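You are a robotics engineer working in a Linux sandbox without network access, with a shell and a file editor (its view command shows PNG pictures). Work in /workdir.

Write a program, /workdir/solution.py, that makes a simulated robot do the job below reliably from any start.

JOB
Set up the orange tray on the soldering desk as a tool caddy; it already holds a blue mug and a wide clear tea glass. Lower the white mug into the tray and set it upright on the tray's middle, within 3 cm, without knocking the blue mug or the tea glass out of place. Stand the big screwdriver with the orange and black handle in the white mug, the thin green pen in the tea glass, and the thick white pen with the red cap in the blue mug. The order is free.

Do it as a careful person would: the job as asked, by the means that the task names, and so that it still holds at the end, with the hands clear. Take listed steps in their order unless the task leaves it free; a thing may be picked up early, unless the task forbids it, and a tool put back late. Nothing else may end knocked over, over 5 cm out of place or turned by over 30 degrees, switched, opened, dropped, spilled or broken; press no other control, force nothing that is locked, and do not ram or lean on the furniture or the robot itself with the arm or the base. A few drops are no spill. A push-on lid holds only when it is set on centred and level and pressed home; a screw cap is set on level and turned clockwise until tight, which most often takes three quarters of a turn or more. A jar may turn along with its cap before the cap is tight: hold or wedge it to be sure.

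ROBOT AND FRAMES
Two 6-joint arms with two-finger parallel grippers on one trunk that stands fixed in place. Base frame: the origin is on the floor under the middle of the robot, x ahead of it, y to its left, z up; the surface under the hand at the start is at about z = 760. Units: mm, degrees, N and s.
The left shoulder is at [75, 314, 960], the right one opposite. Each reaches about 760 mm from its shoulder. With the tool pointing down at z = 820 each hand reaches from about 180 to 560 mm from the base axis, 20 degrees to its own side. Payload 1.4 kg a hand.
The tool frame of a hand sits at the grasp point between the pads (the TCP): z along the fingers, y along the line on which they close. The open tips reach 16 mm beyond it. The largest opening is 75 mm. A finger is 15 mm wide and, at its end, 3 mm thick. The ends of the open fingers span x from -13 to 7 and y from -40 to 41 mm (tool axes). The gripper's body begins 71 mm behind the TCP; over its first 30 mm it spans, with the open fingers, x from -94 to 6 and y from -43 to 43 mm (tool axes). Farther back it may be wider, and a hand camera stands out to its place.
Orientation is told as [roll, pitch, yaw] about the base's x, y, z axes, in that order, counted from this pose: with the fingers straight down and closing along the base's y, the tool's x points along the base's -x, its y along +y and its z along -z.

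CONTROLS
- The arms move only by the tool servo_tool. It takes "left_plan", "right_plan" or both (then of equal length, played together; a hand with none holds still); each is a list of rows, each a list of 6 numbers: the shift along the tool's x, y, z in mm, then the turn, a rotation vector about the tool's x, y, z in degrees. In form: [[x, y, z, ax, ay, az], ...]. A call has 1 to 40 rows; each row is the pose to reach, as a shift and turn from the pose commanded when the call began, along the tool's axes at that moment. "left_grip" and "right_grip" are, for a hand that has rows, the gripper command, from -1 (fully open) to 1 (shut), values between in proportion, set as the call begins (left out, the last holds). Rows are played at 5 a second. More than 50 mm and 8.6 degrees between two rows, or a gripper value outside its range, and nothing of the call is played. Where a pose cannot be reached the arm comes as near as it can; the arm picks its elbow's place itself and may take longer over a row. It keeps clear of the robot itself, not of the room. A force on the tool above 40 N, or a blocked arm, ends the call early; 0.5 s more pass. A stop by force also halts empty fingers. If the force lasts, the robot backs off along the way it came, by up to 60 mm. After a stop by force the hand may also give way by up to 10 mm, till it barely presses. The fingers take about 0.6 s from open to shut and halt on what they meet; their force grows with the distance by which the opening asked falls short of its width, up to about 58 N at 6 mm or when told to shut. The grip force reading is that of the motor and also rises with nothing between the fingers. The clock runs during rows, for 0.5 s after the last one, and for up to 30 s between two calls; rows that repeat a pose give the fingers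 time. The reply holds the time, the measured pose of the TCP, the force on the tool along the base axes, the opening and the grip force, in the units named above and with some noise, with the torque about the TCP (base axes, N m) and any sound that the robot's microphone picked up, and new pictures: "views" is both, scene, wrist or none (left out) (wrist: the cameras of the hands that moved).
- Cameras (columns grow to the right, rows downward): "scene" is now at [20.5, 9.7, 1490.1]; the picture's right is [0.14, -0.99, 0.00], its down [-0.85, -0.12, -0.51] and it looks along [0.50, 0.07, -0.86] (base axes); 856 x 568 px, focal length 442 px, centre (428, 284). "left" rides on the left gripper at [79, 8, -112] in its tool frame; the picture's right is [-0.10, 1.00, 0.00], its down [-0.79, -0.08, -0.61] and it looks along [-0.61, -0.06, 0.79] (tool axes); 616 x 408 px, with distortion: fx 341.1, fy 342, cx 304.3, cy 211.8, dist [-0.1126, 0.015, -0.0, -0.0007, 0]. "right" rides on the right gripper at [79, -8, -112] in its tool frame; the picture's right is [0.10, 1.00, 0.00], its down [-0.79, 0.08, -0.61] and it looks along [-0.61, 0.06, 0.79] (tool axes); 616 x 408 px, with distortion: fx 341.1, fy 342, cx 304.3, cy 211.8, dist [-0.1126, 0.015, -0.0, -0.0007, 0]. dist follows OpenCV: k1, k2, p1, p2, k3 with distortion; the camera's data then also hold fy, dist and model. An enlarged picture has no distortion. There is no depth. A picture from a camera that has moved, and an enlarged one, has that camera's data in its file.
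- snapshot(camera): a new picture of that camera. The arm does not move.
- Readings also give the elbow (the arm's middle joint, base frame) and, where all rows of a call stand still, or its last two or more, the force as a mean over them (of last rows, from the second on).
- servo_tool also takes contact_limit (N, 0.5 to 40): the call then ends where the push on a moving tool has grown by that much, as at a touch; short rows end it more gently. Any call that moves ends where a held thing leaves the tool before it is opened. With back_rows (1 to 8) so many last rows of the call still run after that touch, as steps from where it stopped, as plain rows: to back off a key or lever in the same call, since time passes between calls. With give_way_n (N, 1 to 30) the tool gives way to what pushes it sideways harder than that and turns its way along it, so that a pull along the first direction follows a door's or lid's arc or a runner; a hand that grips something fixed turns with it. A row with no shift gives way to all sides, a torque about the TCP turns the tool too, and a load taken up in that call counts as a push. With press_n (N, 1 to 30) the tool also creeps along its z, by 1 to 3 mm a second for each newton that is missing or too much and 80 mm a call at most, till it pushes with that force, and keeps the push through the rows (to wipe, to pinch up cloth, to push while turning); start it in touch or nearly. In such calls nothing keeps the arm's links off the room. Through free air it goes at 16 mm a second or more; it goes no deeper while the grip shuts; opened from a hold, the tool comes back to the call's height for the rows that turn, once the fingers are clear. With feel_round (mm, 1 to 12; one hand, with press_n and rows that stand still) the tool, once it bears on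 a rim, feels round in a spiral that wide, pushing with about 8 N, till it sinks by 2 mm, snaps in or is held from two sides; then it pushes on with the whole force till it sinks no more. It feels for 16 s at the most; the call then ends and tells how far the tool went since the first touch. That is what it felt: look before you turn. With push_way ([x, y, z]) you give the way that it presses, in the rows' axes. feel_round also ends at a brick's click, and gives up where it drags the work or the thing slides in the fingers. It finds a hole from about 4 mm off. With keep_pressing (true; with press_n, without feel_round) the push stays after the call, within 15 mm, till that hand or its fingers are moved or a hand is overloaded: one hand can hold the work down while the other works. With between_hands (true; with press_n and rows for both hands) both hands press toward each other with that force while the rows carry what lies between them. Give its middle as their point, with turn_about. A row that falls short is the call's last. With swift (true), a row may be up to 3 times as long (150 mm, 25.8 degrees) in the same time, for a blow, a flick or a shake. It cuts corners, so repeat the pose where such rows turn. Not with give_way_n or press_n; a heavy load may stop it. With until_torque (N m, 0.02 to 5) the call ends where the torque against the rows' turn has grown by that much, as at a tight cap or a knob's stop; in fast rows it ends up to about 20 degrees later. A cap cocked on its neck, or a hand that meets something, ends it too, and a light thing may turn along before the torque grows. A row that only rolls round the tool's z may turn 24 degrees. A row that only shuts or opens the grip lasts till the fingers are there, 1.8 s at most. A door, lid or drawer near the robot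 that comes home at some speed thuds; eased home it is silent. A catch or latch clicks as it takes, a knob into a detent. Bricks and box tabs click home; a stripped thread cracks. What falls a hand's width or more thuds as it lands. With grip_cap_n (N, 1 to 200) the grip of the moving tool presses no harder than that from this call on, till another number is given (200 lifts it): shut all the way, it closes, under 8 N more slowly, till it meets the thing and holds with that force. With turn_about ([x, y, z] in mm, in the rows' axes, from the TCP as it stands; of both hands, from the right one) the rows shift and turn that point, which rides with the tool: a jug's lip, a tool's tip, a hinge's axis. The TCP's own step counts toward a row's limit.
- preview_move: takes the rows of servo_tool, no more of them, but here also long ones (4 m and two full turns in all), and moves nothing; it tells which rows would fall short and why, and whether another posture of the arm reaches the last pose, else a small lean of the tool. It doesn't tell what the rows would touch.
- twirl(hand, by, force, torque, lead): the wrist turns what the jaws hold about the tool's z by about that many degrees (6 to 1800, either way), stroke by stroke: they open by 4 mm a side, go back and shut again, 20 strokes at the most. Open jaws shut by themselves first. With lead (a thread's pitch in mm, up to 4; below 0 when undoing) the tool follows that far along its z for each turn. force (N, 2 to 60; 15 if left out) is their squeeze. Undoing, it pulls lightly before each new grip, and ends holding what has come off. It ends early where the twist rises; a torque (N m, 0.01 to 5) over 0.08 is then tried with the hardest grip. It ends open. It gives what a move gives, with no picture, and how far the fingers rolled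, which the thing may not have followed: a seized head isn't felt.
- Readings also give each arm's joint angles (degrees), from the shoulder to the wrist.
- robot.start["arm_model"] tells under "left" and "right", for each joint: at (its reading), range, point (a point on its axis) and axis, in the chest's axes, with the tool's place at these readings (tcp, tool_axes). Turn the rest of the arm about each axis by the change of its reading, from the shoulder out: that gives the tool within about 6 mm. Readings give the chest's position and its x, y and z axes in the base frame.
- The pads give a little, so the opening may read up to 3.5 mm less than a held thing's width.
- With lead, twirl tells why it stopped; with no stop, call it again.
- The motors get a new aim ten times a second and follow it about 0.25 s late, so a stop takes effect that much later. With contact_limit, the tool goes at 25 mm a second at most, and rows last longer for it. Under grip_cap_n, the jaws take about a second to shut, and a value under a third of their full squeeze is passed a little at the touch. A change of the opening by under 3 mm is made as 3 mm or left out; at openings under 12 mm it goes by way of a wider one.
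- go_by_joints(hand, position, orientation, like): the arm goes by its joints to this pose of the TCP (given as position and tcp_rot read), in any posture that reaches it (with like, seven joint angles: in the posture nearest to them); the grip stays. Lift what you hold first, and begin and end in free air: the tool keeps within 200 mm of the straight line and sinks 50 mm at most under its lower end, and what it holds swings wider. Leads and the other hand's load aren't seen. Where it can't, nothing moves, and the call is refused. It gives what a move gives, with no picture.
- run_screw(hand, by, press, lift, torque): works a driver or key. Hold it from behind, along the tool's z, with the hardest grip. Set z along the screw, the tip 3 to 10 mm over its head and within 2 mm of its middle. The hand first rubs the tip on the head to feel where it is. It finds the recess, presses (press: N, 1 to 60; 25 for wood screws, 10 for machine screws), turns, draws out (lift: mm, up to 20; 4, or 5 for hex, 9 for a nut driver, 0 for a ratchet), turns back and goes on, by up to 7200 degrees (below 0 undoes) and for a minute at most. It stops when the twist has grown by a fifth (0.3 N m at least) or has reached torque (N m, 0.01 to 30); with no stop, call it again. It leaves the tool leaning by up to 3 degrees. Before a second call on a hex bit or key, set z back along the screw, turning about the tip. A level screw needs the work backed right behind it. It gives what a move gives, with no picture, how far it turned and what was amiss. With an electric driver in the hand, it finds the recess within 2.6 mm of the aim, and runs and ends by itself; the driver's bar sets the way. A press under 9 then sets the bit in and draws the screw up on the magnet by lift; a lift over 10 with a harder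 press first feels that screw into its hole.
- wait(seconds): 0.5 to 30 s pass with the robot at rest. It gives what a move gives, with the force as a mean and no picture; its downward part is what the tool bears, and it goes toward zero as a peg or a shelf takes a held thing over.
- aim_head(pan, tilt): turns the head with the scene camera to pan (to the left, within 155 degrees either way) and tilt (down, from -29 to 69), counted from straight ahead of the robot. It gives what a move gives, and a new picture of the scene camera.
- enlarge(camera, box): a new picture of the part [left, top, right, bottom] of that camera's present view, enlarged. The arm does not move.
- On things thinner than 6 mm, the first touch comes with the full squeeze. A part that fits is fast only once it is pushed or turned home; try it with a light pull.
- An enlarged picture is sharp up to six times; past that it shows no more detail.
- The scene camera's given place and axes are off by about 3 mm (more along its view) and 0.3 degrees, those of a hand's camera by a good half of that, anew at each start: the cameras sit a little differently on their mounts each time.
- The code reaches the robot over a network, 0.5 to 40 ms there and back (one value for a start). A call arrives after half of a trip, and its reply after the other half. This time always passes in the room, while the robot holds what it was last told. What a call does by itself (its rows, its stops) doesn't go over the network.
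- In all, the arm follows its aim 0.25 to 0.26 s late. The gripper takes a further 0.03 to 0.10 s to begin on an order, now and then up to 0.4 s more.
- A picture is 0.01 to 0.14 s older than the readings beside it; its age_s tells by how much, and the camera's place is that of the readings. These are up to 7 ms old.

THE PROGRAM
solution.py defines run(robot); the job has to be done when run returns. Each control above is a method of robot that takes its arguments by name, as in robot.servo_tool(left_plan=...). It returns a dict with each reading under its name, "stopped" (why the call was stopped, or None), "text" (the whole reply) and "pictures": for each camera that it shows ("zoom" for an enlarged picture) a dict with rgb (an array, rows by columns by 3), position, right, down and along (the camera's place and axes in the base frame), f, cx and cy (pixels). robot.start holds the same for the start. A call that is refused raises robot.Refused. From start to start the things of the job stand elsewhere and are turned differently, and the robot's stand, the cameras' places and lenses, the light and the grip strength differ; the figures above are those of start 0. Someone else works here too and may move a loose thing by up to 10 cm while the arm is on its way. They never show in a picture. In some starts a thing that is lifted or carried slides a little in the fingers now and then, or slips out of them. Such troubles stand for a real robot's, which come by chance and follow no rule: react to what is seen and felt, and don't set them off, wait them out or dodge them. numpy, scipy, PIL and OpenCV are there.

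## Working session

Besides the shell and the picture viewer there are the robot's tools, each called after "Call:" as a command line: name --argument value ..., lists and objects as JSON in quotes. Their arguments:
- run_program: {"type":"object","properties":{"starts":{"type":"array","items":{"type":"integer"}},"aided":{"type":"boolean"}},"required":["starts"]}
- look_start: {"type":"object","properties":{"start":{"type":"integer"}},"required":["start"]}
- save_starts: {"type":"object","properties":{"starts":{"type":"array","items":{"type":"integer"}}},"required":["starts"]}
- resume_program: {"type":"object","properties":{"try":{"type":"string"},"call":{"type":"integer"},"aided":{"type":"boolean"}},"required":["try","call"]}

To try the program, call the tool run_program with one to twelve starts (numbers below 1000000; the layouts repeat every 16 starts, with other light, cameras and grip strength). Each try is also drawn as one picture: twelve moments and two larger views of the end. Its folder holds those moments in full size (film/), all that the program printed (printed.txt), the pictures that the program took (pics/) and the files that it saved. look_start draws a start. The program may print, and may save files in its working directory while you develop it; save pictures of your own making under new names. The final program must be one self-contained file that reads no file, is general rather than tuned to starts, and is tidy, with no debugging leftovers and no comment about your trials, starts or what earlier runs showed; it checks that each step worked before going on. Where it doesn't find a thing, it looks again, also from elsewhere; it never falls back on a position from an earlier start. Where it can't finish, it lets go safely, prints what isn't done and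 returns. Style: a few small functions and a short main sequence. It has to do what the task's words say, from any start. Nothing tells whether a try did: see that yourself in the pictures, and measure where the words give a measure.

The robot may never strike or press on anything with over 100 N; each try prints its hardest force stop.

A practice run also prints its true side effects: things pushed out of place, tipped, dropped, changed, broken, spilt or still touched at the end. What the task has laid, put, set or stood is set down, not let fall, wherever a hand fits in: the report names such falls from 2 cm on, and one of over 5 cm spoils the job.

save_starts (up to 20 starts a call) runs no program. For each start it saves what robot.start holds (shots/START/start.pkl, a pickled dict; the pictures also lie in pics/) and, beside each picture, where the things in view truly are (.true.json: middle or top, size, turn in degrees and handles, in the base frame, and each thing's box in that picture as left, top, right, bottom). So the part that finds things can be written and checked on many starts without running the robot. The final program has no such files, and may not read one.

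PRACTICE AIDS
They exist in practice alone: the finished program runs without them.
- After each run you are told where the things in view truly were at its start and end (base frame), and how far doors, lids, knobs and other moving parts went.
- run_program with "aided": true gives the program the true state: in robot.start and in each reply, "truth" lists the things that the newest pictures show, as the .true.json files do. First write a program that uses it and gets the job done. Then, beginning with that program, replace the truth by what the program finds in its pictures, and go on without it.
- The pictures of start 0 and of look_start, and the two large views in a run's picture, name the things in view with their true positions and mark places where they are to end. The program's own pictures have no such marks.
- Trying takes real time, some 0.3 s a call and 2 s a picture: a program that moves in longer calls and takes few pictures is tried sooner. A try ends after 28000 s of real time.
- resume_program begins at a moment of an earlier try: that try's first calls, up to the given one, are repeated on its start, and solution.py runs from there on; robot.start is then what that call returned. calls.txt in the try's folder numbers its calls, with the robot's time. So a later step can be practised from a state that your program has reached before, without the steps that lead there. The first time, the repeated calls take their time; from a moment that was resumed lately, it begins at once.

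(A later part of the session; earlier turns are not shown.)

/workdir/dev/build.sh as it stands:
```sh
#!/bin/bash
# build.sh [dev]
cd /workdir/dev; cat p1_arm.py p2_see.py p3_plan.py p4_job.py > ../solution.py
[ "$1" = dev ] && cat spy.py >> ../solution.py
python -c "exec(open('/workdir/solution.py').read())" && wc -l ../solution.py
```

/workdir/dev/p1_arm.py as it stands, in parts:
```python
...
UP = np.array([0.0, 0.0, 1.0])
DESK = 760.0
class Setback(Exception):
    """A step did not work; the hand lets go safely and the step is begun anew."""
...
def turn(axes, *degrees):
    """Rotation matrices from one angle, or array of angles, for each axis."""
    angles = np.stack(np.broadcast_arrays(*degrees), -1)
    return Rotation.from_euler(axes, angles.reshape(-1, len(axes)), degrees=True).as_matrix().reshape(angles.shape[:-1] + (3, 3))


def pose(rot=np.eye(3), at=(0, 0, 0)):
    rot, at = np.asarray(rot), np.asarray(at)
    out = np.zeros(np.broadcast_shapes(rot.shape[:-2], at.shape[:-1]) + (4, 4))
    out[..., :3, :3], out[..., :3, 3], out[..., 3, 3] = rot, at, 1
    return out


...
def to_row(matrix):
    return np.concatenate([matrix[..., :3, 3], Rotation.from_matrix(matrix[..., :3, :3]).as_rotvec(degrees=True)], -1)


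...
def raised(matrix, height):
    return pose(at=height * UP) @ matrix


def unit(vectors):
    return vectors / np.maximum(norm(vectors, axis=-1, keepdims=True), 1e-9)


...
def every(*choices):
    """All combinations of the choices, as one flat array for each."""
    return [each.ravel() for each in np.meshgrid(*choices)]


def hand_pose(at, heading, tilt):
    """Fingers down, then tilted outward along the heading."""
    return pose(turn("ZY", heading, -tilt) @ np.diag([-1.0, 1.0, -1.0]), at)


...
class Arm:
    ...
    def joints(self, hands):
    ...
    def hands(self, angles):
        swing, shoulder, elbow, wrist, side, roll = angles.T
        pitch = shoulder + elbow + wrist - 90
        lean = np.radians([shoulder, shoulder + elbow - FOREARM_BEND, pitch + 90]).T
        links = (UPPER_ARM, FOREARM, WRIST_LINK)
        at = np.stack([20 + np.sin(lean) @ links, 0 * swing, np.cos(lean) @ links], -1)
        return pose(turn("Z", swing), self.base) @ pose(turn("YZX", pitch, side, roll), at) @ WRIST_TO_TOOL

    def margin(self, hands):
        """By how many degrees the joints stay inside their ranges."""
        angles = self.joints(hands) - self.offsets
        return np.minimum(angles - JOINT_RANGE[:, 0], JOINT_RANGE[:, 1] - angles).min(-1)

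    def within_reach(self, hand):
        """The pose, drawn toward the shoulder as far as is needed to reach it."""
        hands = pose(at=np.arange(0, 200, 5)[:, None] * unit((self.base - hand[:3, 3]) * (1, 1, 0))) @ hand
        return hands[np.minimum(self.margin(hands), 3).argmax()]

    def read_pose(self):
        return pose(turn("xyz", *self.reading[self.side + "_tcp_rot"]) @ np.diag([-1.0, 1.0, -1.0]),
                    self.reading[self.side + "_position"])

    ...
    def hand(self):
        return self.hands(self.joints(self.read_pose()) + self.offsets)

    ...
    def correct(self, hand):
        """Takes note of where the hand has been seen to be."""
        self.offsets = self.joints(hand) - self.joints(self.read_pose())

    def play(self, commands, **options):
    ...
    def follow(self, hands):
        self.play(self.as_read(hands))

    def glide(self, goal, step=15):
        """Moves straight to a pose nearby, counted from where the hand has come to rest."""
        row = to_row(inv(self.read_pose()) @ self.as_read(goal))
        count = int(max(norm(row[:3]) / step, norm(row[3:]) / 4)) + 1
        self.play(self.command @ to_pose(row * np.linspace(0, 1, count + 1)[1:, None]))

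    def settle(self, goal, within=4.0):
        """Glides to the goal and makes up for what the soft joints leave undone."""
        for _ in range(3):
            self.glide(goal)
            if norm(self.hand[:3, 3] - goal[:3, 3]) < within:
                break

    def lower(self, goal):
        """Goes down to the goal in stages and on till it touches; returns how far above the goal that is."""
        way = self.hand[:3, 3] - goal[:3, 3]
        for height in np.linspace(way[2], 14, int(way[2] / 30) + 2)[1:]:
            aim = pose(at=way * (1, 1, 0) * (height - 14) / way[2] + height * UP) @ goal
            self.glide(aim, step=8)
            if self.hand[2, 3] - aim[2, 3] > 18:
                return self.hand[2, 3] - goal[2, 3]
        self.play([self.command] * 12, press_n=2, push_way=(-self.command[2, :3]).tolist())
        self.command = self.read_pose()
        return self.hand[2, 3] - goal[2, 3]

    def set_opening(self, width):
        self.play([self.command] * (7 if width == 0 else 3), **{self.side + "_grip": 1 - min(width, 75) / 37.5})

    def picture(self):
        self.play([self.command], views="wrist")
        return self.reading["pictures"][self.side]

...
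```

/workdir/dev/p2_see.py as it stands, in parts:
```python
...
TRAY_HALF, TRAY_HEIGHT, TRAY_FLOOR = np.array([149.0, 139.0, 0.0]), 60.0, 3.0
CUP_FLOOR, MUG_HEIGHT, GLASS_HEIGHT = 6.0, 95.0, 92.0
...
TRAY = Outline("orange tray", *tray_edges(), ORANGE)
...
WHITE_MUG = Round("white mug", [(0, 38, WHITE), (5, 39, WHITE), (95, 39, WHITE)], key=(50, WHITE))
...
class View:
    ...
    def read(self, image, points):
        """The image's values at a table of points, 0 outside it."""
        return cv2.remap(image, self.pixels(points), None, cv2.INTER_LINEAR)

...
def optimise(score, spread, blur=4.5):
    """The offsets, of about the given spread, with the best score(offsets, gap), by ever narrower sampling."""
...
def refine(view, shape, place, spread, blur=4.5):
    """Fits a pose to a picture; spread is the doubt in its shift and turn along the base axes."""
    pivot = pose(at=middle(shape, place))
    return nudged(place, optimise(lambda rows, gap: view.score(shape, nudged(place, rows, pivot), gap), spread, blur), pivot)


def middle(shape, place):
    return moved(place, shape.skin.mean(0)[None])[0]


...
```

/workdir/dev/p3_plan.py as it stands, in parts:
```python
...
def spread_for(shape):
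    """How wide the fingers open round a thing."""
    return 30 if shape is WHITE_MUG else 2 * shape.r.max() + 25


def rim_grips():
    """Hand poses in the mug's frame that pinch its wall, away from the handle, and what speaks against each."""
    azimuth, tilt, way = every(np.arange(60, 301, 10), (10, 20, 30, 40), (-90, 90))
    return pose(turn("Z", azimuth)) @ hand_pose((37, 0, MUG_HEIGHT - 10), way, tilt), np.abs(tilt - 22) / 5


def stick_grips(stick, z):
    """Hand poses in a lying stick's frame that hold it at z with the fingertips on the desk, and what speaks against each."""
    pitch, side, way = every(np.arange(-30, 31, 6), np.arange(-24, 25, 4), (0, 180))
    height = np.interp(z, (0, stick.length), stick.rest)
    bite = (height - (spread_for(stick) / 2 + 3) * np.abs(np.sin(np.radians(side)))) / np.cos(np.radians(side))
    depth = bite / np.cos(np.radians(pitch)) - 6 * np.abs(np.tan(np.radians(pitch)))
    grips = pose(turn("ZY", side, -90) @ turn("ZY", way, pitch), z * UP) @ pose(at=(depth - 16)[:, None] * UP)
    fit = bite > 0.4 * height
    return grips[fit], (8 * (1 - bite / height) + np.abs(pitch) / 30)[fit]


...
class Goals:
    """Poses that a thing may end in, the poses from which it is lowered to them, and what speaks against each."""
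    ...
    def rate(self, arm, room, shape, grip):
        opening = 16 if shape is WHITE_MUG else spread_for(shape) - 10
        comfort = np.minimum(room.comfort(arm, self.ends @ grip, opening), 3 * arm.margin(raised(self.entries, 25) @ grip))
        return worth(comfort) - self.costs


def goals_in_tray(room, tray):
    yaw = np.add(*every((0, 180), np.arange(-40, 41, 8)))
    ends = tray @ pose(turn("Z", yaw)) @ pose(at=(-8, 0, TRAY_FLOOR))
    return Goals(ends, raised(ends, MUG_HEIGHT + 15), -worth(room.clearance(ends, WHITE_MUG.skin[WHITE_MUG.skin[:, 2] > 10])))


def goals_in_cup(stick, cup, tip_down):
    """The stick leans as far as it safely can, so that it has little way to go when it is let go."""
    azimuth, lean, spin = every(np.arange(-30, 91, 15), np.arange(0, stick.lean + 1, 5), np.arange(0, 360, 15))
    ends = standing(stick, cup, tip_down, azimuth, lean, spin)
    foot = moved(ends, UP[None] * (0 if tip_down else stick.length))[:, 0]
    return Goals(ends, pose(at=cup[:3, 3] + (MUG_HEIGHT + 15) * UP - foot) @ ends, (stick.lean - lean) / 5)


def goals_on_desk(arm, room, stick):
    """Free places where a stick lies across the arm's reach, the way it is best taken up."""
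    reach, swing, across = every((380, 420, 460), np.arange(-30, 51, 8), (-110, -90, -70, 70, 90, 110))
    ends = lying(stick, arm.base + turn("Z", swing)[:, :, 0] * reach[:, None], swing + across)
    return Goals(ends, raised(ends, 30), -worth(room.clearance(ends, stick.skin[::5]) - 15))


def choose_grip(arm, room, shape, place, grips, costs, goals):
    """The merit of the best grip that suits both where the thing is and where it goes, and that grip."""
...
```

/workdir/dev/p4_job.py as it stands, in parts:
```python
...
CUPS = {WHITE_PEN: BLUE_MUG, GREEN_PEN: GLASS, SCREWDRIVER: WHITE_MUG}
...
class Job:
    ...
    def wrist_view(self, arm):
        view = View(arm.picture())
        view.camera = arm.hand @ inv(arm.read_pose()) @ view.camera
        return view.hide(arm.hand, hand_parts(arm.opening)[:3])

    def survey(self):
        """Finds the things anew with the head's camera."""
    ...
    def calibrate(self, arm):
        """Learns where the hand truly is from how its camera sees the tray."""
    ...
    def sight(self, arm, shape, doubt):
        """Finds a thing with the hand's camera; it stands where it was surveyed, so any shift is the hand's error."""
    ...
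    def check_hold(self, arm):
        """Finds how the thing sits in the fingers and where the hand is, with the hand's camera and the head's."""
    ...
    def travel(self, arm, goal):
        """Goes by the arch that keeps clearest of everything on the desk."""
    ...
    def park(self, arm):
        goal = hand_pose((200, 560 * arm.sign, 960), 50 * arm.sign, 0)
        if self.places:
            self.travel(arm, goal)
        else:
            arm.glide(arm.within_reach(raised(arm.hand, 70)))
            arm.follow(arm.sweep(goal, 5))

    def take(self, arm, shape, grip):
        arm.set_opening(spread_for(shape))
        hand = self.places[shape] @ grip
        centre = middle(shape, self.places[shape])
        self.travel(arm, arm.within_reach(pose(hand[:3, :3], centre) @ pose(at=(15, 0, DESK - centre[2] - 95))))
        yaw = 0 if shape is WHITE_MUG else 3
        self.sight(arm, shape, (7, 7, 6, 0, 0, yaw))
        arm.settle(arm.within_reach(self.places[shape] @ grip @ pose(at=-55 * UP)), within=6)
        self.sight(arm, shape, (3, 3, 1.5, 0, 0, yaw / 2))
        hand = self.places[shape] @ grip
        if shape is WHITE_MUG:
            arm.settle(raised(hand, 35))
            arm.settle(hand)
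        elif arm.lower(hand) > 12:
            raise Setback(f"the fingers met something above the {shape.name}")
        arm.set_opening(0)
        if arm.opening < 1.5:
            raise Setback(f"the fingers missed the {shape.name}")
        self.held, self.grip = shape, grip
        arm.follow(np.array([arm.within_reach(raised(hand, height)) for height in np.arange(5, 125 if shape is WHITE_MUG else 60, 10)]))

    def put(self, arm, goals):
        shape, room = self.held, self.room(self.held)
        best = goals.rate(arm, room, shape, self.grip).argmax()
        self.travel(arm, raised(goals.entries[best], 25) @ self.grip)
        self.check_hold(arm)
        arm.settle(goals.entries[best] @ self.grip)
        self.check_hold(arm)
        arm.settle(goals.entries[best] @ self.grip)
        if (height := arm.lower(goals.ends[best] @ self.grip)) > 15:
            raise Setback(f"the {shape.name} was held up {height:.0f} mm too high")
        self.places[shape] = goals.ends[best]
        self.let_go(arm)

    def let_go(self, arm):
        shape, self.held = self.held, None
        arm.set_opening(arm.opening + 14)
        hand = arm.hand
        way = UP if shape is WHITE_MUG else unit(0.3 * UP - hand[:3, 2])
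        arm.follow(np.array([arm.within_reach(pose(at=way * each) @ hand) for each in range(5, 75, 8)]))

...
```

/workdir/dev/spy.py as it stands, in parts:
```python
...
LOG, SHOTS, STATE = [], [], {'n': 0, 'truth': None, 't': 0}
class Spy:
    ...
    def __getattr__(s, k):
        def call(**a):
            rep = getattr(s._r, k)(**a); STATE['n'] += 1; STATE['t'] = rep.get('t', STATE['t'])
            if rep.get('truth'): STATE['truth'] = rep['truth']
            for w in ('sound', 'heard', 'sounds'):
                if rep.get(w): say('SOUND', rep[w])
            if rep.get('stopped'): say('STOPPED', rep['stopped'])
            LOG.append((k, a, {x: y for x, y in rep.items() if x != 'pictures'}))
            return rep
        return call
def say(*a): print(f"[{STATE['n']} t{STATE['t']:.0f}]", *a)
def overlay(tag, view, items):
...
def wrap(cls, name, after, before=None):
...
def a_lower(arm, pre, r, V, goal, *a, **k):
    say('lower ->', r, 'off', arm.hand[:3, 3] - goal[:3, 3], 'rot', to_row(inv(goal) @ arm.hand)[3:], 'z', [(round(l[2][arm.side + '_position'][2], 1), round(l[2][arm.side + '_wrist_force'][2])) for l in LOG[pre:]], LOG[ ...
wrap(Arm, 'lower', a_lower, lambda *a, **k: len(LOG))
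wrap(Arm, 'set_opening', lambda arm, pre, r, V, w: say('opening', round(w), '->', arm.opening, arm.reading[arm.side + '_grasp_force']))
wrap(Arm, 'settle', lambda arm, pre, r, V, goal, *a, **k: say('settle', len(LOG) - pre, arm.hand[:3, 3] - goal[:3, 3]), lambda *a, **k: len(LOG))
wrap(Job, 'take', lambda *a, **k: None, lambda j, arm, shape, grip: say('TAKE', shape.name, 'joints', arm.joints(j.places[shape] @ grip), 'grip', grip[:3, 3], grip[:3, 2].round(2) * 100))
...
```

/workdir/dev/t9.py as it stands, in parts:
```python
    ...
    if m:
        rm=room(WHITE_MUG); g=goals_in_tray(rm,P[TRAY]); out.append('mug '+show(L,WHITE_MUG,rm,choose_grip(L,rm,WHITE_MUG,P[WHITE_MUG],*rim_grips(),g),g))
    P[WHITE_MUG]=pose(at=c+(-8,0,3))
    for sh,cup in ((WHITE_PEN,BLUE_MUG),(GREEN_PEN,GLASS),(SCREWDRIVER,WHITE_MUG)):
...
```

View /workdir/pics/a.png

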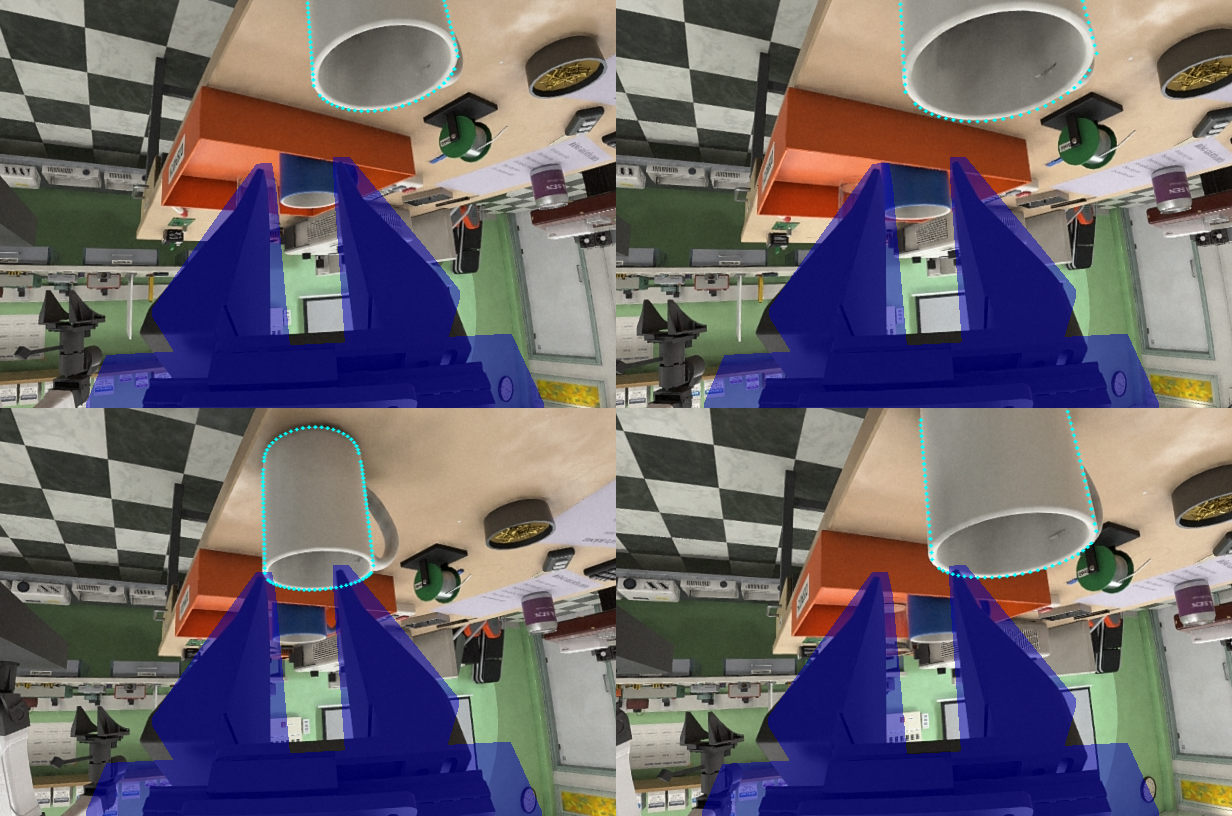

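```bash
cd /workdir/dev; cat > e6.py <<'E'

def mug_truth(r):
    return [(t['centre'], t.get('yaw'), t.get('tilt')) for t in r.get('truth', []) if t['name'] == 'mug' and t['centre'][1] > 150]
def run(robot):
    job = Job(robot); a = job.left
    for arm in (job.left, job.right): job.park(arm)
    job.survey(); job.calibrate(a)
    for k in range(15):
        D, tilt = (55, 40, 48)[k % 3], 25
        P = job.places[WHITE_MUG] = pose(at=job.places[WHITE_MUG][:3, 3])
        grip = pose(turn("Z", 80)) @ hand_pose((36, -D * np.tan(np.radians(tilt - 20)) / 2, 95 - D), -90, tilt) @ pose(at=-16 * UP)
        a.set_opening(34); hand = P @ grip; centre = middle(WHITE_MUG, P)
        job.travel(a, a.within_reach(pose(hand[:3, :3], centre) @ pose(at=(15, 0, DESK - centre[2] - 105))))
        v = job.wrist_view(a); t0 = mug_truth(a.reading)
        if not t0 or t0[0][2]: print('mug', t0); return
        seen = refine(v, WHITE_MUG, P, (15, 15, 5, 0, 0, 0), 25); seen = refine(v, WHITE_MUG, seen, (3, 3, 3, 0, 0, 0))
        P = job.places[WHITE_MUG] = pose(at=np.array(t0[0][0]) * (1, 1, 0) - 18 * turn('Z', t0[0][1])[:, 0] + (0, 0, 760))
        a.correct(pose(at=P[:3, 3] - seen[:3, 3]) @ a.hand); hand = P @ grip
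        a.settle(raised(hand, D + 15)); a.glide(raised(hand, D / 2)); a.settle(hand); err = a.hand[:3, 3] - hand[:3, 3]
        a.set_opening(0); w0 = a.opening
        try:
            q = a.joints(a.command); up = a.hands(q - (0, 3, 0, 0, 0, 0))
            a.play([a.hands(q - (0, 1.5, 0, 0, 0, 0)), up] + [raised(up, h) for h in range(6, 70, 6)], views='wrist')
            print(k, 'D', D, t0, 'err', err.round(1), 'w', w0, a.opening, a.reading['left_grasp_force'], mug_truth(a.reading), (a.hand[:3, 3] - hand[:3, 3]).round(1), end=' ')
            print('down', round(a.lower(raised(hand, 12)) + 12, 1), a.opening)
        except Setback as e:
            print(k, 'D', D, t0, 'LOST', e, a.reading.get('heard'), (a.hand[:3, 3] - hand[:3, 3]).round(1)); a.picture(); print('   ', mug_truth(a.reading))
        a.set_opening(30); a.glide(raised(a.hand, D + 25))
E
cat p1_arm.py p2_see.py p3_plan.py p4_job.py e6.py > ../solution.py; python -c "exec(open('/workdir/solution.py').read())"
```

```text
(no output)
```

Call:
run_program --starts '[1]' --aided true

```text
start 1: the program ran to its end; ended at 347 s after 218 calls; force stops 0; side effects: none; picture: runs/013_start1/film.png
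truly, at the start (base frame, mm): mug middle [467.0, 335.0, 807.0], turned 0.0 degrees; dispatch tray top [545.0, 1.0, 763.0], turned -90.0 degrees; pen middle [456.0, -200.0, 765.0], turned 147.0 degrees; tea glass middle [554.0, -98.0, 809.0], turned -90.0 degrees; cross screwdriver middle [638.0, -306.0, 775.0], turned -74.0 degrees; flux pen middle [459.0, -358.0, 767.0], turned -64.0 degrees; mug middle [563.0, 98.0, 810.0], turned 0.0 degrees; cracked ballast board middle [500.0, -550.0, 772.0], turned -90.0 degrees; solder spool reel middle [695.0, 225.0, 800.0], turned to 0.0 degrees (shut 0.0, open 360.0); brass wool pot middle [695.0, 350.0, 769.0], turned -90.0 degrees; solder spool middle [695.0, 235.0, 790.0], turned -90.0 degrees; dispatch tray middle [545.0, 1.0, 790.0], turned -90.0 degrees; flat rechargeable cell middle [690.0, -530.0, 785.0], turned -90.0 degrees; desk spares drawer middle [538.0, -600.0, 659.0], slid to 0.0 (shut 0.0, open 312.0); white projector lens shutter middle [792.0, -446.0, 815.0], slid to 0.0 (shut 0.0, open 66.0); pry stick middle [794.0, 146.0, 763.0], turned -75.0 degrees
truly, at the end (base frame, mm): mug middle [432.0, 294.0, 807.0], turned -53.0 degrees; dispatch tray top [545.0, 1.0, 763.0], turned -90.0 degrees; pen middle [456.0, -200.0, 765.0], turned 147.0 degrees; tea glass middle [554.0, -98.0, 809.0], turned -90.0 degrees; cross screwdriver middle [638.0, -306.0, 775.0], turned -74.0 degrees; flux pen middle [459.0, -358.0, 767.0], turned -64.0 degrees; mug middle [563.0, 98.0, 810.0], turned 0.0 degrees; brass wool pot middle [695.0, 350.0, 769.0], turned -90.0 degrees; solder spool reel middle [695.0, 225.0, 800.0], turned to 0.0 degrees (shut 0.0, open 360.0); solder spool middle [695.0, 235.0, 790.0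], turned -90.0 degrees; cracked ballast board middle [500.0, -550.0, 772.0], turned -90.0 degrees; new lamp module middle [500.0, -700.0, 790.0], turned -90.0 degrees; dispatch tray middle [545.0, 1.0, 790.0], turned -90.0 degrees; soldering iron power switch middle [700.0, 660.0, 788.0], turned to -7.0 degrees (shut -7.0, open 7.0); iron cord switch middle [700.0, 660.0, 772.0], turned -90.0 degrees; pry stick middle [794.0, 146.0, 763.0], turned -75.0 degrees
truly, parts that move: solder spool reel turns from 0 (shut) to 360 (open) degrees: 0 at the start, 0 to 0 on the way, 0 at the end; desk spares drawer slides from 0 (shut) to 312 (open) mm: 0 at the start, 0 to 0 on the way, 0 at the end; white projector lens shutter slides from 0 (shut) to 66 (open) mm: 0 at the start, 0 to 0 on the way, 0 at the end; air conditioner remote battery lid turns from 0 (shut) to 105 (open) degrees: -0 at the start, -0 to -0 on the way, -0 at the end; air conditioner remote down button slides from 0 (shut) to 3 (open) mm: -0 at the start, -0 to -0 on the way, -0 at the end; soldering iron power switch turns from -7 (shut) to 7 (open) degrees: -7 at the start, -7 to -7 on the way, -7 at the end; shutter key fob down button slides from 0 (shut) to 3 (open) mm: -0 at the start, -0 to -0 on the way, -0 at the end
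0 D 55 [([467.0, 335.0, 807.0], 0.0, 0)] err [-1.4 -0.1 -0.3] w 9.4 9.4 53.5 [([456.0, 332.0, 872.0], -5.0, 3)] [-5.7 -0.5 64.5] down 4.0 7.7
1 D 40 [([466.0, 330.0, 807.0], -7.0, 0)] LOST stopped in row 13 (left hand): the held thing left the tool; the commanded pose is now the measured one None [ 0.4  3.6 66.9]
    [([456.0, 357.0, 807.0], -10.0, 0)]
2 D 48 [([456.0, 357.0, 807.0], -10.0, 0)] err [-0.  -0.1  0.3] w 7.0 7.0 54.2 [([447.0, 350.0, 873.0], -11.0, 3)] [-4.8 -0.1 64.4] down -0.9 7.0
3 D 55 [([456.0, 351.0, 807.0], -11.0, 0)] err [0.  0.4 0.8] w 8.8 8.7 54.2 [([444.0, 349.0, 872.0], -15.0, 3)] [-6.   0.1 65.5] down -0.4 8.7
4 D 40 [([454.0, 346.0, 807.0], -16.0, 0)] err [ 0.9 -0.1  1.1] w 6.8 6.5 53.7 [([444.0, 343.0, 868.0], -18.0, 2)] [-5.8 -0.3 63.9] down 2.9 6.3
5 D 48 [([453.0, 342.0, 807.0], -18.0, 0)] err [-0.9  2.4  0.4] w 8.2 8.2 54.3 [([442.0, 340.0, 870.0], -23.0, 2)] [-5.8  1.9 63.7] down 0.3 8.2
6 D 55 [([450.0, 337.0, 807.0], -23.0, 0)] err [-0.1  1.  -0.1] w 9.4 9.4 53.6 [([438.0, 335.0, 871.0], -27.0, 2)] [-6.6  0.7 65.1] down -0.1 9.4
7 D 40 [([447.0, 333.0, 807.0], -27.0, 0)] err [ 1.4  0.2 -0.2] w 7.0 7.0 53.7 [([434.0, 331.0, 872.0], -31.0, 1)] [-6.1  1.1 65.1] down -1.4 7.0
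8 D 48 [([443.0, 329.0, 807.0], -31.0, 0)] err [-0.4 -1.  -0.2] w 7.0 7.0 53.4 [([429.0, 324.0, 873.0], -36.0, 3)] [-7.4  1.2 65.6] down -0.9 7.0
9 D 55 [([441.0, 324.0, 807.0], -35.0, 0)] err [ 0.5 -0.5  0.4] w 8.2 7.8 53.4 [([430.0, 321.0, 872.0], -37.0, 2)] [-6.2  0.3 65.3] down 1.4 7.7
10 D 40 [([443.0, 321.0, 807.0], -36.0, 0)] err [-0.4 -0.6 -0.8] w 6.5 6.5 53.7 [([432.0, 315.0, 875.0], -40.0, 3)] [-6.3  1.  64.1] down -2.6 6.5
11 D 48 [([441.0, 313.0, 807.0], -39.0, 0)] err [ 0.2  0.7 -0.8] w 8.0 7.8 54.4 [([429.0, 311.0, 871.0], -42.0, 2)] [-6.7  2.3 63.4] down -0.9 7.8
12 D 55 [([440.0, 308.0, 807.0], -41.0, 0)] err [-0.4  1.  -0.9] w 9.7 9.7 54.1 [([427.0, 306.0, 873.0], -46.0, 3)] [-5.6  2.7 64.8] down -1.0 9.7
13 D 40 [([435.0, 304.0, 807.0], -46.0, 0)] err [-0.8  0.5  0.4] w 7.1 7.0 54.1 [([422.0, 300.0, 873.0], -50.0, 2)] [-7.   2.6 64.8] down -1.0 7.0
14 D 48 [([433.0, 299.0, 807.0], -49.0, 0)] err [-0.4  0.4 -1. ] w 8.2 8.2 53.5 [([419.0, 297.0, 874.0], -53.0, 2)] [-7.6  2.6 66. ] down -1.0 8.0
```

```bash
cd /workdir/dev
python - <<'E'
s=open('p3_plan.py').read()
i=s.index("def rim_grips"); j=s.index("def stick_grips")
s=s[:i]+'''def rim_grips(mug):
    """Hand poses in the mug's frame that pinch its wall beside the handle, and what speaks against each.
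    A deep pinch on the side away from the desk's front edge is the safest."""
    azimuth, tilt, way, depth = every(np.arange(55, 306, 10), (15, 25, 33, 40), (-90, 90), (34, 42, 50))
    tips = np.stack([36 + 0 * depth, np.sign(way) * depth * np.tan(np.radians(tilt - 20)) / 2, MUG_HEIGHT - depth], -1)
    grips = pose(turn("Z", azimuth)) @ hand_pose(tips, way, tilt) @ pose(at=-16 * UP)
    toward_edge = np.maximum(-(mug[:3, :3] @ turn("Z", azimuth))[:, 0, 0], 0)
    return grips, np.abs(tilt - 25) / 5 + (50 - depth) / 3 + 20 * toward_edge


'''+s[j:]
s=s.replace("return 30 if shape is WHITE_MUG","return 40 if shape is WHITE_MUG").replace("opening = 16 if shape","opening = 12 if shape")
open('p3_plan.py','w').write(s)
s=open('t9.py').read()
s=s.replace("*rim_grips()","*rim_grips(P[WHITE_MUG])").replace("    P[WHITE_MUG]=pose(at=c+(-8,0,3))","        res=choose_grip(L,rm,WHITE_MUG,P[WHITE_MUG],*rim_grips(P[WHITE_MUG]),g); k=g.rate(L,rm,WHITE_MUG,res[1]).argmax(); print(out,res[1][:3,3],L.joints(P[WHITE_MUG]@res[1]),L.joints(g.ends[k]@res[1]),to_row(g.ends[k])[5].round(),'%.1f'%L.margin(raised(g.entries[k],25)@res[1])); continue\n    P[WHITE_MUG]=pose(at=c+(-8,0,3))")
open('t9m.py','w').write(s)
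E
export OPENBLAS_NUM_THREADS=1; time python t9m.py
```

```text
['0', 'mug -13 pick30/33 put29/33 c9'] [ -6.1 -35.6  58.4] [  8.8  23.7 118.7   5.4  -7.4  11.6] [-26.2  30.9 106.2  11.3 -10.1  15.9] -40.0 48.7
['1', 'mug -13 pick30/33 put29/33 c9'] [ -6.1 -35.6  58.4] [  0.7  17.8 127.5   1.9  -3.1   4.8] [-34.   49.6  73.5  24.4  -6.    9.2] -40.0 22.8
['2', 'mug -13 pick30/33 put29/33 c9'] [ -6.1 -35.6  58.4] [ 10.5  17.9 127.1   2.9  -8.4  13.1] [-23.4  39.5  91.4  17.9 -11.6  18.4] -40.0 43.0
['3', 'mug -13 pick30/33 put29/33 c9'] [ -6.1 -35.6  58.4] [  2.6  32.7 104.2  10.3  -4.1   6.4] [-29.   43.9  83.9  20.3  -8.6  13.5] -40.0 36.8
['4', 'mug -13 pick30/33 put29/33 c9'] [ -6.1 -35.6  58.4] [ 16.5  30.3 107.9  10.7 -11.5  18.3] [-32.2  35.3  99.   13.4  -6.9  10.8] -40.0 47.2
['5', 'mug -13 pick30/33 put29/33 c9'] [ -6.1 -35.6  58.4] [ 10.2  27.9 112.    8.   -8.2  12.8] [-37.5  40.8  89.5  16.9  -4.1   6.3] -40.0 43.7
['6', 'mug -13 pick30/40 put24/40 c7'] [-4.3 35.8 57.3] [  7.9  21.5 126.5  -7.9  -1.8   2.2] [-33.4  38.6  92.9  39.   39.  -75. ] 40.0 21.9
['7', 'mug -13 pick30/33 put29/33 c9'] [ -6.1 -35.6  58.4] [ -5.6  29.5 109.5   8.    0.3  -0.5] [-32.3  35.3  98.9  13.4  -6.9  10.7] -40.0 47.2
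['8', 'mug -12 pick30/15 put27/15 c9'] [15.5 33.1 60.5] [ 25.6  49.1  70.   53.4 -13.   59.8] [-23.4  42.7  80.8  47.  -11.7  50.7] -40.0 12.3
['9', 'mug -13 pick30/33 put29/33 c9'] [ -6.1 -35.6  58.4] [ -5.1  24.9 117.    5.1   0.1  -0.1] [-32.3  35.3  99.   13.4  -6.9  10.7] -40.0 47.2
['10', 'mug -13 pick30/33 put29/33 c9'] [ -6.1 -35.6  58.4] [ -5.9  19.7 124.8   2.5   0.5  -0.7] [-34.   49.6  73.5  24.4  -5.9   9.2] -40.0 22.8
['11', 'mug -15 pick30/40 put21/40 c9'] [  2.  -36.   57.3] [  2.7  22.4 125.1  -7.5   1.5  -1.7] [-27.3  50.1  76.   14.1  -5.    5.9] -40.0 29.2
['12', 'mug -13 pick30/33 put29/33 c9'] [ -6.1 -35.6  58.4] [ 19.6  26.8 113.5   9.2 -13.1  21. ] [-26.2  30.9 106.2  11.3 -10.1  15.9] -40.0 48.6
['13', 'mug -13 pick30/40 put24/40 c7'] [-4.3 35.8 57.3] [  2.1  15.8 134.9 -10.7   1.9  -2.2] [-43.1  38.8  92.2  47.3  40.  -87.5] 40.0 13.5
['14', 'mug -16 pick30/40 put14/40 c7'] [ 2.  36.  57.3] [-12.2   5.  148.7 -13.5   4.6  -5.6] [-42.4  49.   74.3  46.4  38.9 -73.7] 40.0 13.4
['15', 'mug -16 pick30/40 put14/40 c7'] [ 2.  36.  57.3] [ -8.1   9.4 143.5 -12.9   2.   -2.3] [-42.4  49.   74.3  46.4  38.9 -73.8] 40.0 13.4
real	0m9.901s
user	0m9.121s
sys	0m0.188s
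```

```bash
cd /workdir/dev; python - <<'E'
s=open('p1_arm.py').read()
i=s.index("    def lower(self"); j=s.index("    def set_opening")
s=s[:i]+'''    def lower(self, goal, touch=True):
        """Goes down to the goal in stages, with touch on till it bears on something; returns how far above the goal it ends."""
        way = self.hand[:3, 3] - goal[:3, 3]
        for height in np.linspace(way[2], 14, int(way[2] / 30) + 2)[1:]:
            aim = pose(at=way * (1, 1, 0) * (height - 14) / way[2] + height * UP) @ goal
            self.glide(aim, step=8)
            if self.hand[2, 3] - aim[2, 3] > 18:
                return self.hand[2, 3] - goal[2, 3]
        if touch:
            self.play([self.command] * 12, press_n=2, push_way=(-self.command[2, :3]).tolist())
            self.command = self.read_pose()
        else:
            self.settle(goal)
        return self.hand[2, 3] - goal[2, 3]

    def lift(self, height):
        """Rises gently; the shoulder, which sticks the most, begins alone, so that the hand is not dragged sideways."""
        start = self.hands(self.joints(self.command) + self.offsets - np.outer((1.5, 3), (0, 1, 0, 0, 0, 0)))
        self.follow(np.array([*start, *(self.within_reach(raised(start[1], each)) for each in range(6, height, 7))]))

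'''+s[j:]
open('p1_arm.py','w').write(s)

s=open('p3_plan.py').read()
i=s.index("    yaw = np.add("); j=s.index("    return Goals(ends, raised(ends, MUG")
s=s[:i]+'''    way, aside, shift = every((0, 180), np.arange(-40, 41, 10), (-3, 0, 3))
    ends = tray @ pose(turn("Z", way + aside), np.stack([way / 11 - 8, shift, TRAY_FLOOR + 0 * way], -1))
'''+s[j:]
open('p3_plan.py','w').write(s)

s=open('p4_job.py').read()
i=s.index("    def take(self")
s=s[:i]+'''    def take(self, arm, shape, grip):
        is_mug, place = shape is WHITE_MUG, self.places[shape]
        arm.set_opening(spread_for(shape))
        over = pose((place @ grip)[:3, :3], middle(shape, place)) @ pose(at=(15, 0, -155 if is_mug else -105))
        self.travel(arm, arm.within_reach(over))
        self.sight(arm, shape, (7, 7, 6, 0, 0, 0 if is_mug else 3))
        arm.settle(arm.within_reach(self.places[shape] @ grip @ pose(at=(0, 0, -100 if is_mug else -55))), within=6)
        self.sight(arm, shape, (3, 3, 1.5, 0, 0, 0 if is_mug else 1.5))
        hand = self.places[shape] @ grip
        if is_mug:
            arm.settle(raised(hand, 65))
        if arm.lower(hand, touch=not is_mug) > 12:
            raise Setback(f"the fingers met something above the {shape.name}")
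        arm.set_opening(0)
        if arm.opening < 3:
            raise Setback(f"the fingers missed the {shape.name}")
        self.held, self.grip = shape, grip
        arm.lift(115 if is_mug else 55)

    def put(self, arm, goals):
        shape, room = self.held, self.room(self.held)
        for _ in range(3):
            best = goals.rate(arm, room, shape, self.grip).argmax()
            self.travel(arm, raised(goals.entries[best], 25) @ self.grip)
            for _ in range(2):
                self.check_hold(arm)
                arm.settle(goals.entries[best] @ self.grip)
            if arm.lower(goals.ends[best] @ self.grip) < 15:
                self.places[shape] = goals.ends[best]
                return self.let_go(arm)
            arm.glide(raised(goals.entries[best], 15) @ self.grip, step=8)
        raise Setback(f"the {shape.name} does not go down into its place")

    def let_go(self, arm):
        shape, self.held = self.held, None
        arm.set_opening(arm.opening + 14)
        hand = arm.hand
        way = unit(0.3 * UP - hand[:3, 2]) if shape in CUPS else UP
        arm.follow(np.array([arm.within_reach(pose(at=way * each) @ hand) for each in range(5, 95, 8)]))

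    def recover(self, arm):
        """Sets down what the hand still holds where it came from, and gets the hand clear."""
        if self.held and arm.opening > 3:
            self.travel(arm, raised(self.places[self.held], 40) @ self.grip)
            arm.lower(self.places[self.held] @ self.grip)
        self.let_go(arm)

    # ---- the steps

    def set_mug(self):
        room, place = self.room(WHITE_MUG), self.places[WHITE_MUG]
        goals = goals_in_tray(room, self.places[TRAY])
        merit, grip = choose_grip(self.left, room, WHITE_MUG, place, *rim_grips(place), goals)
        if grip is None:
            raise Setback("no grip on the white mug reaches the tray")
        self.take(self.left, WHITE_MUG, grip)
        self.put(self.left, goals)

    def stand(self, stick):
        arm, room, place, plans = self.right, self.room(stick), self.places[stick], []
        for z, tip_down in stick.grips:
            goals = goals_in_cup(stick, self.places[CUPS[stick]], tip_down)
            plans.append((*choose_grip(arm, room, stick, place, *stick_grips(stick, z), goals), goals))
        merit, grip, goals = max(plans, key=lambda plan: plan[0])
        direct = merit > -25
        if not direct:
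            goals = goals_on_desk(arm, room, stick)
            merit, grip = choose_grip(arm, room, stick, place, *stick_grips(stick, stick.key[0]), goals)
        if grip is None:
            raise Setback(f"no grip on the {stick.name} can be reached")
        self.take(arm, stick, grip)
        self.put(arm, goals)
        if direct:
            self.done.add(stick)

    def left_to_do(self):
        mug_set = WHITE_MUG in self.places and norm((self.places[WHITE_MUG] - self.places[TRAY])[:2, 3]) < 20
        return [WHITE_MUG] * (not mug_set) + [stick for stick in CUPS if stick not in self.done]


def run(robot):
    job = Job(robot)
    for arm in (job.left, job.right):
        job.park(arm)
    job.survey()
    for _ in range(10):
        if not job.left_to_do():
            break
        shape = job.left_to_do()[0]
        arm = job.left if shape is WHITE_MUG else job.right
        try:
            if not arm.offsets.any():
                job.calibrate(arm)
            job.set_mug() if shape is WHITE_MUG else job.stand(shape)
        except Setback as setback:
            print("Setback:", setback)
            job.recover(arm)
        job.park(arm)
        job.survey()
    print("Left to do:", [shape.name for shape in job.left_to_do()])
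'''
open('p4_job.py','w').write(s)
s=open('spy.py').read()
s=s.replace(""", LOG[-1][2]['text'].split('head pan')[1].split('truth')[0][:300].strip(), LOG[-1][2]['text'].split('t: ')[0][:200])""",")").replace("'z', [(round(l[2][arm.side + '_position'][2], 1), round(l[2][arm.side + '_wrist_force'][2])) for l in LOG[pre:]]","'z', [round(l[2][arm.side + '_position'][2]) for l in LOG[pre:]]")
s=s.replace("""wrap(Arm, 'settle', lambda arm, pre, r, V, goal, *a, **k: say('settle', len(LOG) - pre, arm.hand[:3, 3] - goal[:3, 3]), lambda *a, **k: len(LOG))""","""wrap(Arm, 'settle', lambda arm, pre, r, V, goal, *a, **k: norm(arm.hand[:3, 3] - goal[:3, 3]) > 6 and say('settle', len(LOG) - pre, arm.hand[:3, 3] - goal[:3, 3]), lambda *a, **k: len(LOG))""")
s=s.replace("""lambda arm, pre, r, V, w: say('opening'""","""lambda arm, pre, r, V, w: w == 0 and say('opening'""")
s=s.replace("""def say(*a): print(f"[{STATE['n']} t{STATE['t']:.0f}]", *a)""","""OUT = open('trace.txt', 'w')
def say(*a): _print(f"[{STATE['n']} t{STATE['t']:.0f}]", *a, file=OUT, flush=True)
_print = print
def print(*a): say(*a); _print(*a)""")
s=s.replace("say('SOUND', rep[w])","print('SOUND', rep[w])").replace("say('STOPPED', rep['stopped'])","say('STOPPED', rep['stopped'])")
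open('spy.py','w').write(s)
E
./build.sh dev; rm -f trace.txt
```

```text
886 ../solution.py
```

Call:
run_program --starts '[1]' --aided true

```text
start 1: the program ran to its end; ended at 259 s after 135 calls; force stops 0; side effects: none; picture: runs/014_start1/film.png
truly, at the start (base frame, mm): mug middle [467.0, 335.0, 807.0], turned 0.0 degrees; dispatch tray top [545.0, 1.0, 763.0], turned -90.0 degrees; pen middle [456.0, -200.0, 765.0], turned 147.0 degrees; tea glass middle [554.0, -98.0, 809.0], turned -90.0 degrees; cross screwdriver middle [638.0, -306.0, 775.0], turned -74.0 degrees; flux pen middle [459.0, -358.0, 767.0], turned -64.0 degrees; mug middle [563.0, 98.0, 810.0], turned 0.0 degrees; cracked ballast board middle [500.0, -550.0, 772.0], turned -90.0 degrees; solder spool reel middle [695.0, 225.0, 800.0], turned to 0.0 degrees (shut 0.0, open 360.0); brass wool pot middle [695.0, 350.0, 769.0], turned -90.0 degrees; solder spool middle [695.0, 235.0, 790.0], turned -90.0 degrees; dispatch tray middle [545.0, 1.0, 790.0], turned -90.0 degrees; flat rechargeable cell middle [690.0, -530.0, 785.0], turned -90.0 degrees; desk spares drawer middle [538.0, -600.0, 659.0], slid to 0.0 (shut 0.0, open 312.0); white projector lens shutter middle [792.0, -446.0, 815.0], slid to 0.0 (shut 0.0, open 66.0); pry stick middle [794.0, 146.0, 763.0], turned -75.0 degrees
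truly, at the end (base frame, mm): mug middle [544.0, -10.0, 810.0], turned -30.0 degrees; pen middle [556.0, -86.0, 832.0], turned -126.0 degrees; tea glass middle [554.0, -98.0, 809.0], turned -90.0 degrees; cross screwdriver middle [544.0, -10.0, 860.0], turned 146.0 degrees; flux pen middle [534.0, 95.0, 834.0], turned -164.0 degrees; mug middle [563.0, 98.0, 810.0], turned 0.0 degrees; cracked ballast board middle [500.0, -550.0, 772.0], turned -90.0 degrees; new lamp module middle [500.0, -700.0, 790.0], turned -90.0 degrees; desk spares drawer middle [538.0, -600.0, 659.0], slid to 0.0 (shut 0.0, open 312.0)
truly, parts that move: solder spool reel turns from 0 (shut) to 360 (open) degrees: 0 at the start, 0 to 0 on the way, 0 at the end; desk spares drawer slides from 0 (shut) to 312 (open) mm: 0 at the start, 0 to 0 on the way, 0 at the end; white projector lens shutter slides from 0 (shut) to 66 (open) mm: 0 at the start, 0 to 0 on the way, 0 at the end; air conditioner remote battery lid turns from 0 (shut) to 105 (open) degrees: -0 at the start, -0 to -0 on the way, -0 at the end; air conditioner remote down button slides from 0 (shut) to 3 (open) mm: -0 at the start, -0 to -0 on the way, -0 at the end; air conditioner remote up button slides from 0 (shut) to 3 (open) mm: -0 at the start, -0 to -0 on the way, -0 at the end; shutter key fob down button slides from 0 (shut) to 3 (open) mm: -0 at the start, -0 to -0 on the way, -0 at the end; air conditioner remote power button slides from 0 (shut) to 3 (open) mm: -0 at the start, -0 to -0 on the way, -0 at the end
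Left to do: []
```

```bash
cd /workdir; cat runs/014_start1/trace.txt | cut -c1-330; ls runs/014_start1
```

```text
[8 t12] survey  orange tray [543.  -1. 775.] 0 m0.37 | tea glass [ 554. -102.  809.] 0 m0.91 | blue mug [547.  97. 810.] 0 m0.67 | white mug [449. 335. 810.] 0 m0.62 | white pen [ 459. -367.  768.] -64 m0.76 | green pen [ 457. -209.  765.] -32 m0.83 | screwdriver [ 633. -285.  772.] 106 m0.53
[10 t23] calibrate left [ 1.1  1.5 -1.9  1.8 -0.7 -3.3] err [ 1.7  3.5 -2.9]
[10 t23]    matches ['0.40', '0.50', '0.57']
[10 t23] TAKE white mug joints [  0.8  17.  127.9   2.2  -3.1   4.8] grip [ -6.1 -35.6  58.4] [ 54.  -5. -84.]
[13 t30] sight white mug  hand moved [-2.  -1.9 -3.4] turn [0. 0. 0.] m0.58 off [ 0.8  1.2 -0.8  1.1 -0.5 -3.6]
[15 t32] sight white mug  hand moved [-1.7  1.8  1.3] turn [0. 0. 0.] m0.60 off [ 1.2  0.7 -0.7  1.5 -0.7 -3.3]
[20 t38] lower -> 1.2028607020254185 off [1.1 0.4 1.2] rot [-0.  -0.5  0. ] z [878, 854, 838, 825]
[21 t40] opening 0 -> 10.0 54.3
[25 t49] hold white mug  in hand [ 4.9 -0.3 -0.4 -0.3 -2.1  0.2] hand moved [ 3.2 -4.3 -7.4] ['0.29', '0.70'] w 9.2 mid [528.9   2.9 923.8]
[25 t49]       truth [537.0, -3.0, 927.0]
[28 t51] hold white mug  in hand [-1.  -0.4  0.1 -0.7  0.4  0.2] hand moved [ 3.3 -0.9 -4.1] ['0.29', '0.71'] w 9.2 mid [539.1  -3.7 915.5]
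[28 t51]       truth [544.0, -9.0, 923.0]
[35 t62] lower -> -6.335388597254337 off [ 1.3 -1.7 -6.3] rot [-0.1 -0.4 -0. ] z [927, 908, 889, 850, 833]
[35 t62] LET GO joints [-34.8  52.7  68.3  27.9  -6.1   8.3] [511.3 -27.9 816.8]
[42 t75] survey  orange tray [543.  -1. 775.] 0 m0.37 | tea glass [ 554. -102.  809.] 0 m0.91 | blue mug [547.  97. 810.] 0 m0.59 | white mug [533.  -5. 810.] -28 m0.65 | white pen [ 459. -367.  768.] -64 m0.76 | green pen [ 457. -209.  765.] -33 m0.83 | screwdriver [ 633. -285.  772.] 106 m0.53
[44 t86] calibrate right [-1.9  2.6 -3.   2.9  1.4 -3.6] err [  6.4 -11.6  -5.9]
[44 t86]    matches ['0.42', '0.72', '0.63']
[44 t86] TAKE white pen joints [  10.5   33.2  117.9   24.   -17.3 -106.2] grip [ 9.6  0.  12.9] [-95.   0.  31.]
[47 t95] sight white pen  hand moved [1.3 0.1 1.9] turn [-0.  -0.   0.3] m0.81 off [-1.9  2.6 -3.6  3.4  1.4 -3.6]
[50 t98] sight white pen  hand moved [-1.9 -5.2  0.9] turn [-0.   0.  -0.1] m0.70 off [-2.7  1.9 -2.8  3.   1.5 -4.4]
[53 t104] lower -> -4.193723415223644 off [ 1.6 -0.1 -4.2] rot [-0.   0.3  0.5] z [814, 796, 779]
[54 t106] opening 0 -> 13.8 53.5
[58 t115] hold white pen  in hand [ 7.7  1.2  4.4  0.2 -2.5 -0.1] hand moved [ -6.3  14.8 -12.8] ['-0.01', '0.61'] w 13.8 mid [540.7 111.7 930.6]
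[58 t115]       truth [531.0, 110.0, 946.0]
[62 t118] hold white pen  in hand [ 6.   0.8  1.2 -0.4 -1.3 -0.3] hand moved [0.6 3.1 2.7] ['0.05', '0.84'] w 13.8 mid [550.9 104.4 932.3]
[62 t118]       truth [538.0, 103.0, 950.0]
[68 t128] lower -> -17.958277931642442 off [  2.7   1.2 -18. ] rot [ 0.1 -0.7 -0.1] z [1003, 977, 953, 932, 901]
[68 t128] LET GO joints [ 37.4  46.   85.5 -15.3   6.5  -3.1] [549.4  94.8 880.3]
[75 t141] survey  orange tray [543.  -1. 775.] 0 m0.37 | tea glass [ 554. -102.  809.] 0 m0.92 | blue mug [547.  97. 810.] 0 m0.58 | white mug [533.  -5. 810.] -28 m0.66 | green pen [ 457. -209.  765.] -32 m0.82 | screwdriver [ 633. -284.  772.] 106 m0.53
[75 t141] TAKE green pen joints [ 5.5 55.6 69.8 54.7  0.  37.9] grip [ 11.   0. 116.] [-100.    0.    0.]
[78 t152] sight green pen  hand moved [-7.3 -2.8 10.8] turn [-0. -0.  2.] m0.76 off [-0.9  1.5 -2.3  2.9 -0.3 -3.8]
[80 t155] sight green pen  hand moved [2.2 5.6 0.3] turn [-0.   0.  -0.6] m0.87 off [-0.3  2.3 -3.7  3.5 -0.3 -3.2]
[83 t161] lower -> -2.387056270377002 off [ 0.7  1.  -2.4] rot [ 0.1  0.1 -0. ] z [816, 791, 776]
[84 t163] opening 0 -> 10.9 54.2
[88 t172] hold green pen  in hand [ 1.   2.2 -3.2 -0.3 -3.4 -0.8] hand moved [ -0.7  -3.9 -12.1] ['0.74', '0.69'] w 8.8 mid [558.5 -99.4 950.1]
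[88 t172]       truth [550.0, -95.0, 956.0]
[92 t175] hold green pen  in hand [-0.1 -0.3 -0.  -0.   0.   0.1] hand moved [-0.2 -0.2 -0.3] ['0.76', '0.66'] w 8.8 mid [560.1 -89.6 946.5]
[92 t175]       truth [551.0, -85.0, 953.0]
[98 t184] lower -> -5.810379180117479 off [ 2.   0.9 -5.8] rot [ 0.1 -1.1 -1.4] z [988, 963, 940, 918, 899]
[98 t184] LET GO joints [  9.5  38.7 111.9 -41.9  48.6 -15. ] [559.7 -97.6 879.5]
[105 t197] survey  orange tray [543.  -1. 775.] 0 m0.37 | tea glass [ 553. -102.  809.] 0 m0.76 | blue mug [547.  97. 810.] 0 m0.58 | white mug [532.  -5. 810.] -28 m0.66 | green pen [ 607. -101.  765.] 20 m0.55 | screwdriver [ 633. -284.  772.] 106 m0.53
[105 t197] TAKE screwdriver joints [  6.9  67.   47.3  54.3   4.6 -98.1] grip [  6.7  -1.4 155. ] [-98.  21.   0.]
[108 t211] sight screwdriver  hand moved [4.3 1.2 8.7] turn [0. 0. 2.] m0.81 off [-0.7  5.9 -9.1  5.4  0.4 -3.2]
[111 t214] sight screwdriver  hand moved [-5.8 -2.9 -0.7] turn [ 0.  -0.   0.4] m0.84 off [-1.   3.8 -5.   3.4  0.4 -3.4]
[114 t220] lower -> -6.7944784788055586 off [ 1.8  1.1 -6.8] rot [ 0.9  0.2 -0.1] z [837, 810, 786]
[115 t222] opening 0 -> 33.3 54.2
[119 t232] hold screwdriver  in hand [ 0.6  1.  -3.9 -0.2 -1.6  0.5] hand moved [-0.9 -3.7 -2. ] ['0.76', '0.09'] w 33.3 mid [574.6 -34.3 987.5]
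[119 t232]       truth [556.0, -25.0, 965.0]
[122 t235] hold screwdriver  in hand [-0.4  0.1  0.3 -0.   0.1  0.5] hand moved [-1.1 -1.5 -1.7] ['0.79', '0.09'] w 33.3 mid [576.8 -33.2 989.2]
[122 t235]       truth [560.0, -21.0, 968.0]
[128 t244] lower -> -4.6091903522142275 off [ 1.8  2.6 -4.6] rot [-0.1 -0.4  0.7] z [1012, 992, 964, 938, 921]
[128 t244] LET GO joints [ 38.   39.5  89.4  -4.2 -42.6  32.9] [567.9 -24.1 905.1]
[135 t257] survey  orange tray [543.  -1. 775.] 0 m0.37 | tea glass [ 553. -102.  809.] 0 m0.75 | blue mug [547.  97. 810.] 0 m0.59 | white mug [532.  -5. 810.] -32 m0.68 | green pen [ 607. -101.  765.] 20 m0.55
[135 t257] Left to do: []
[135 t257] cpu 33
calls.txt
film
film.png
log.pkl
pics
printed.txt
sheet0.jpg
sheet1.jpg
sheet2.jpg
sheet3.jpg
sheet4.jpg
solution.py
trace.txt
```

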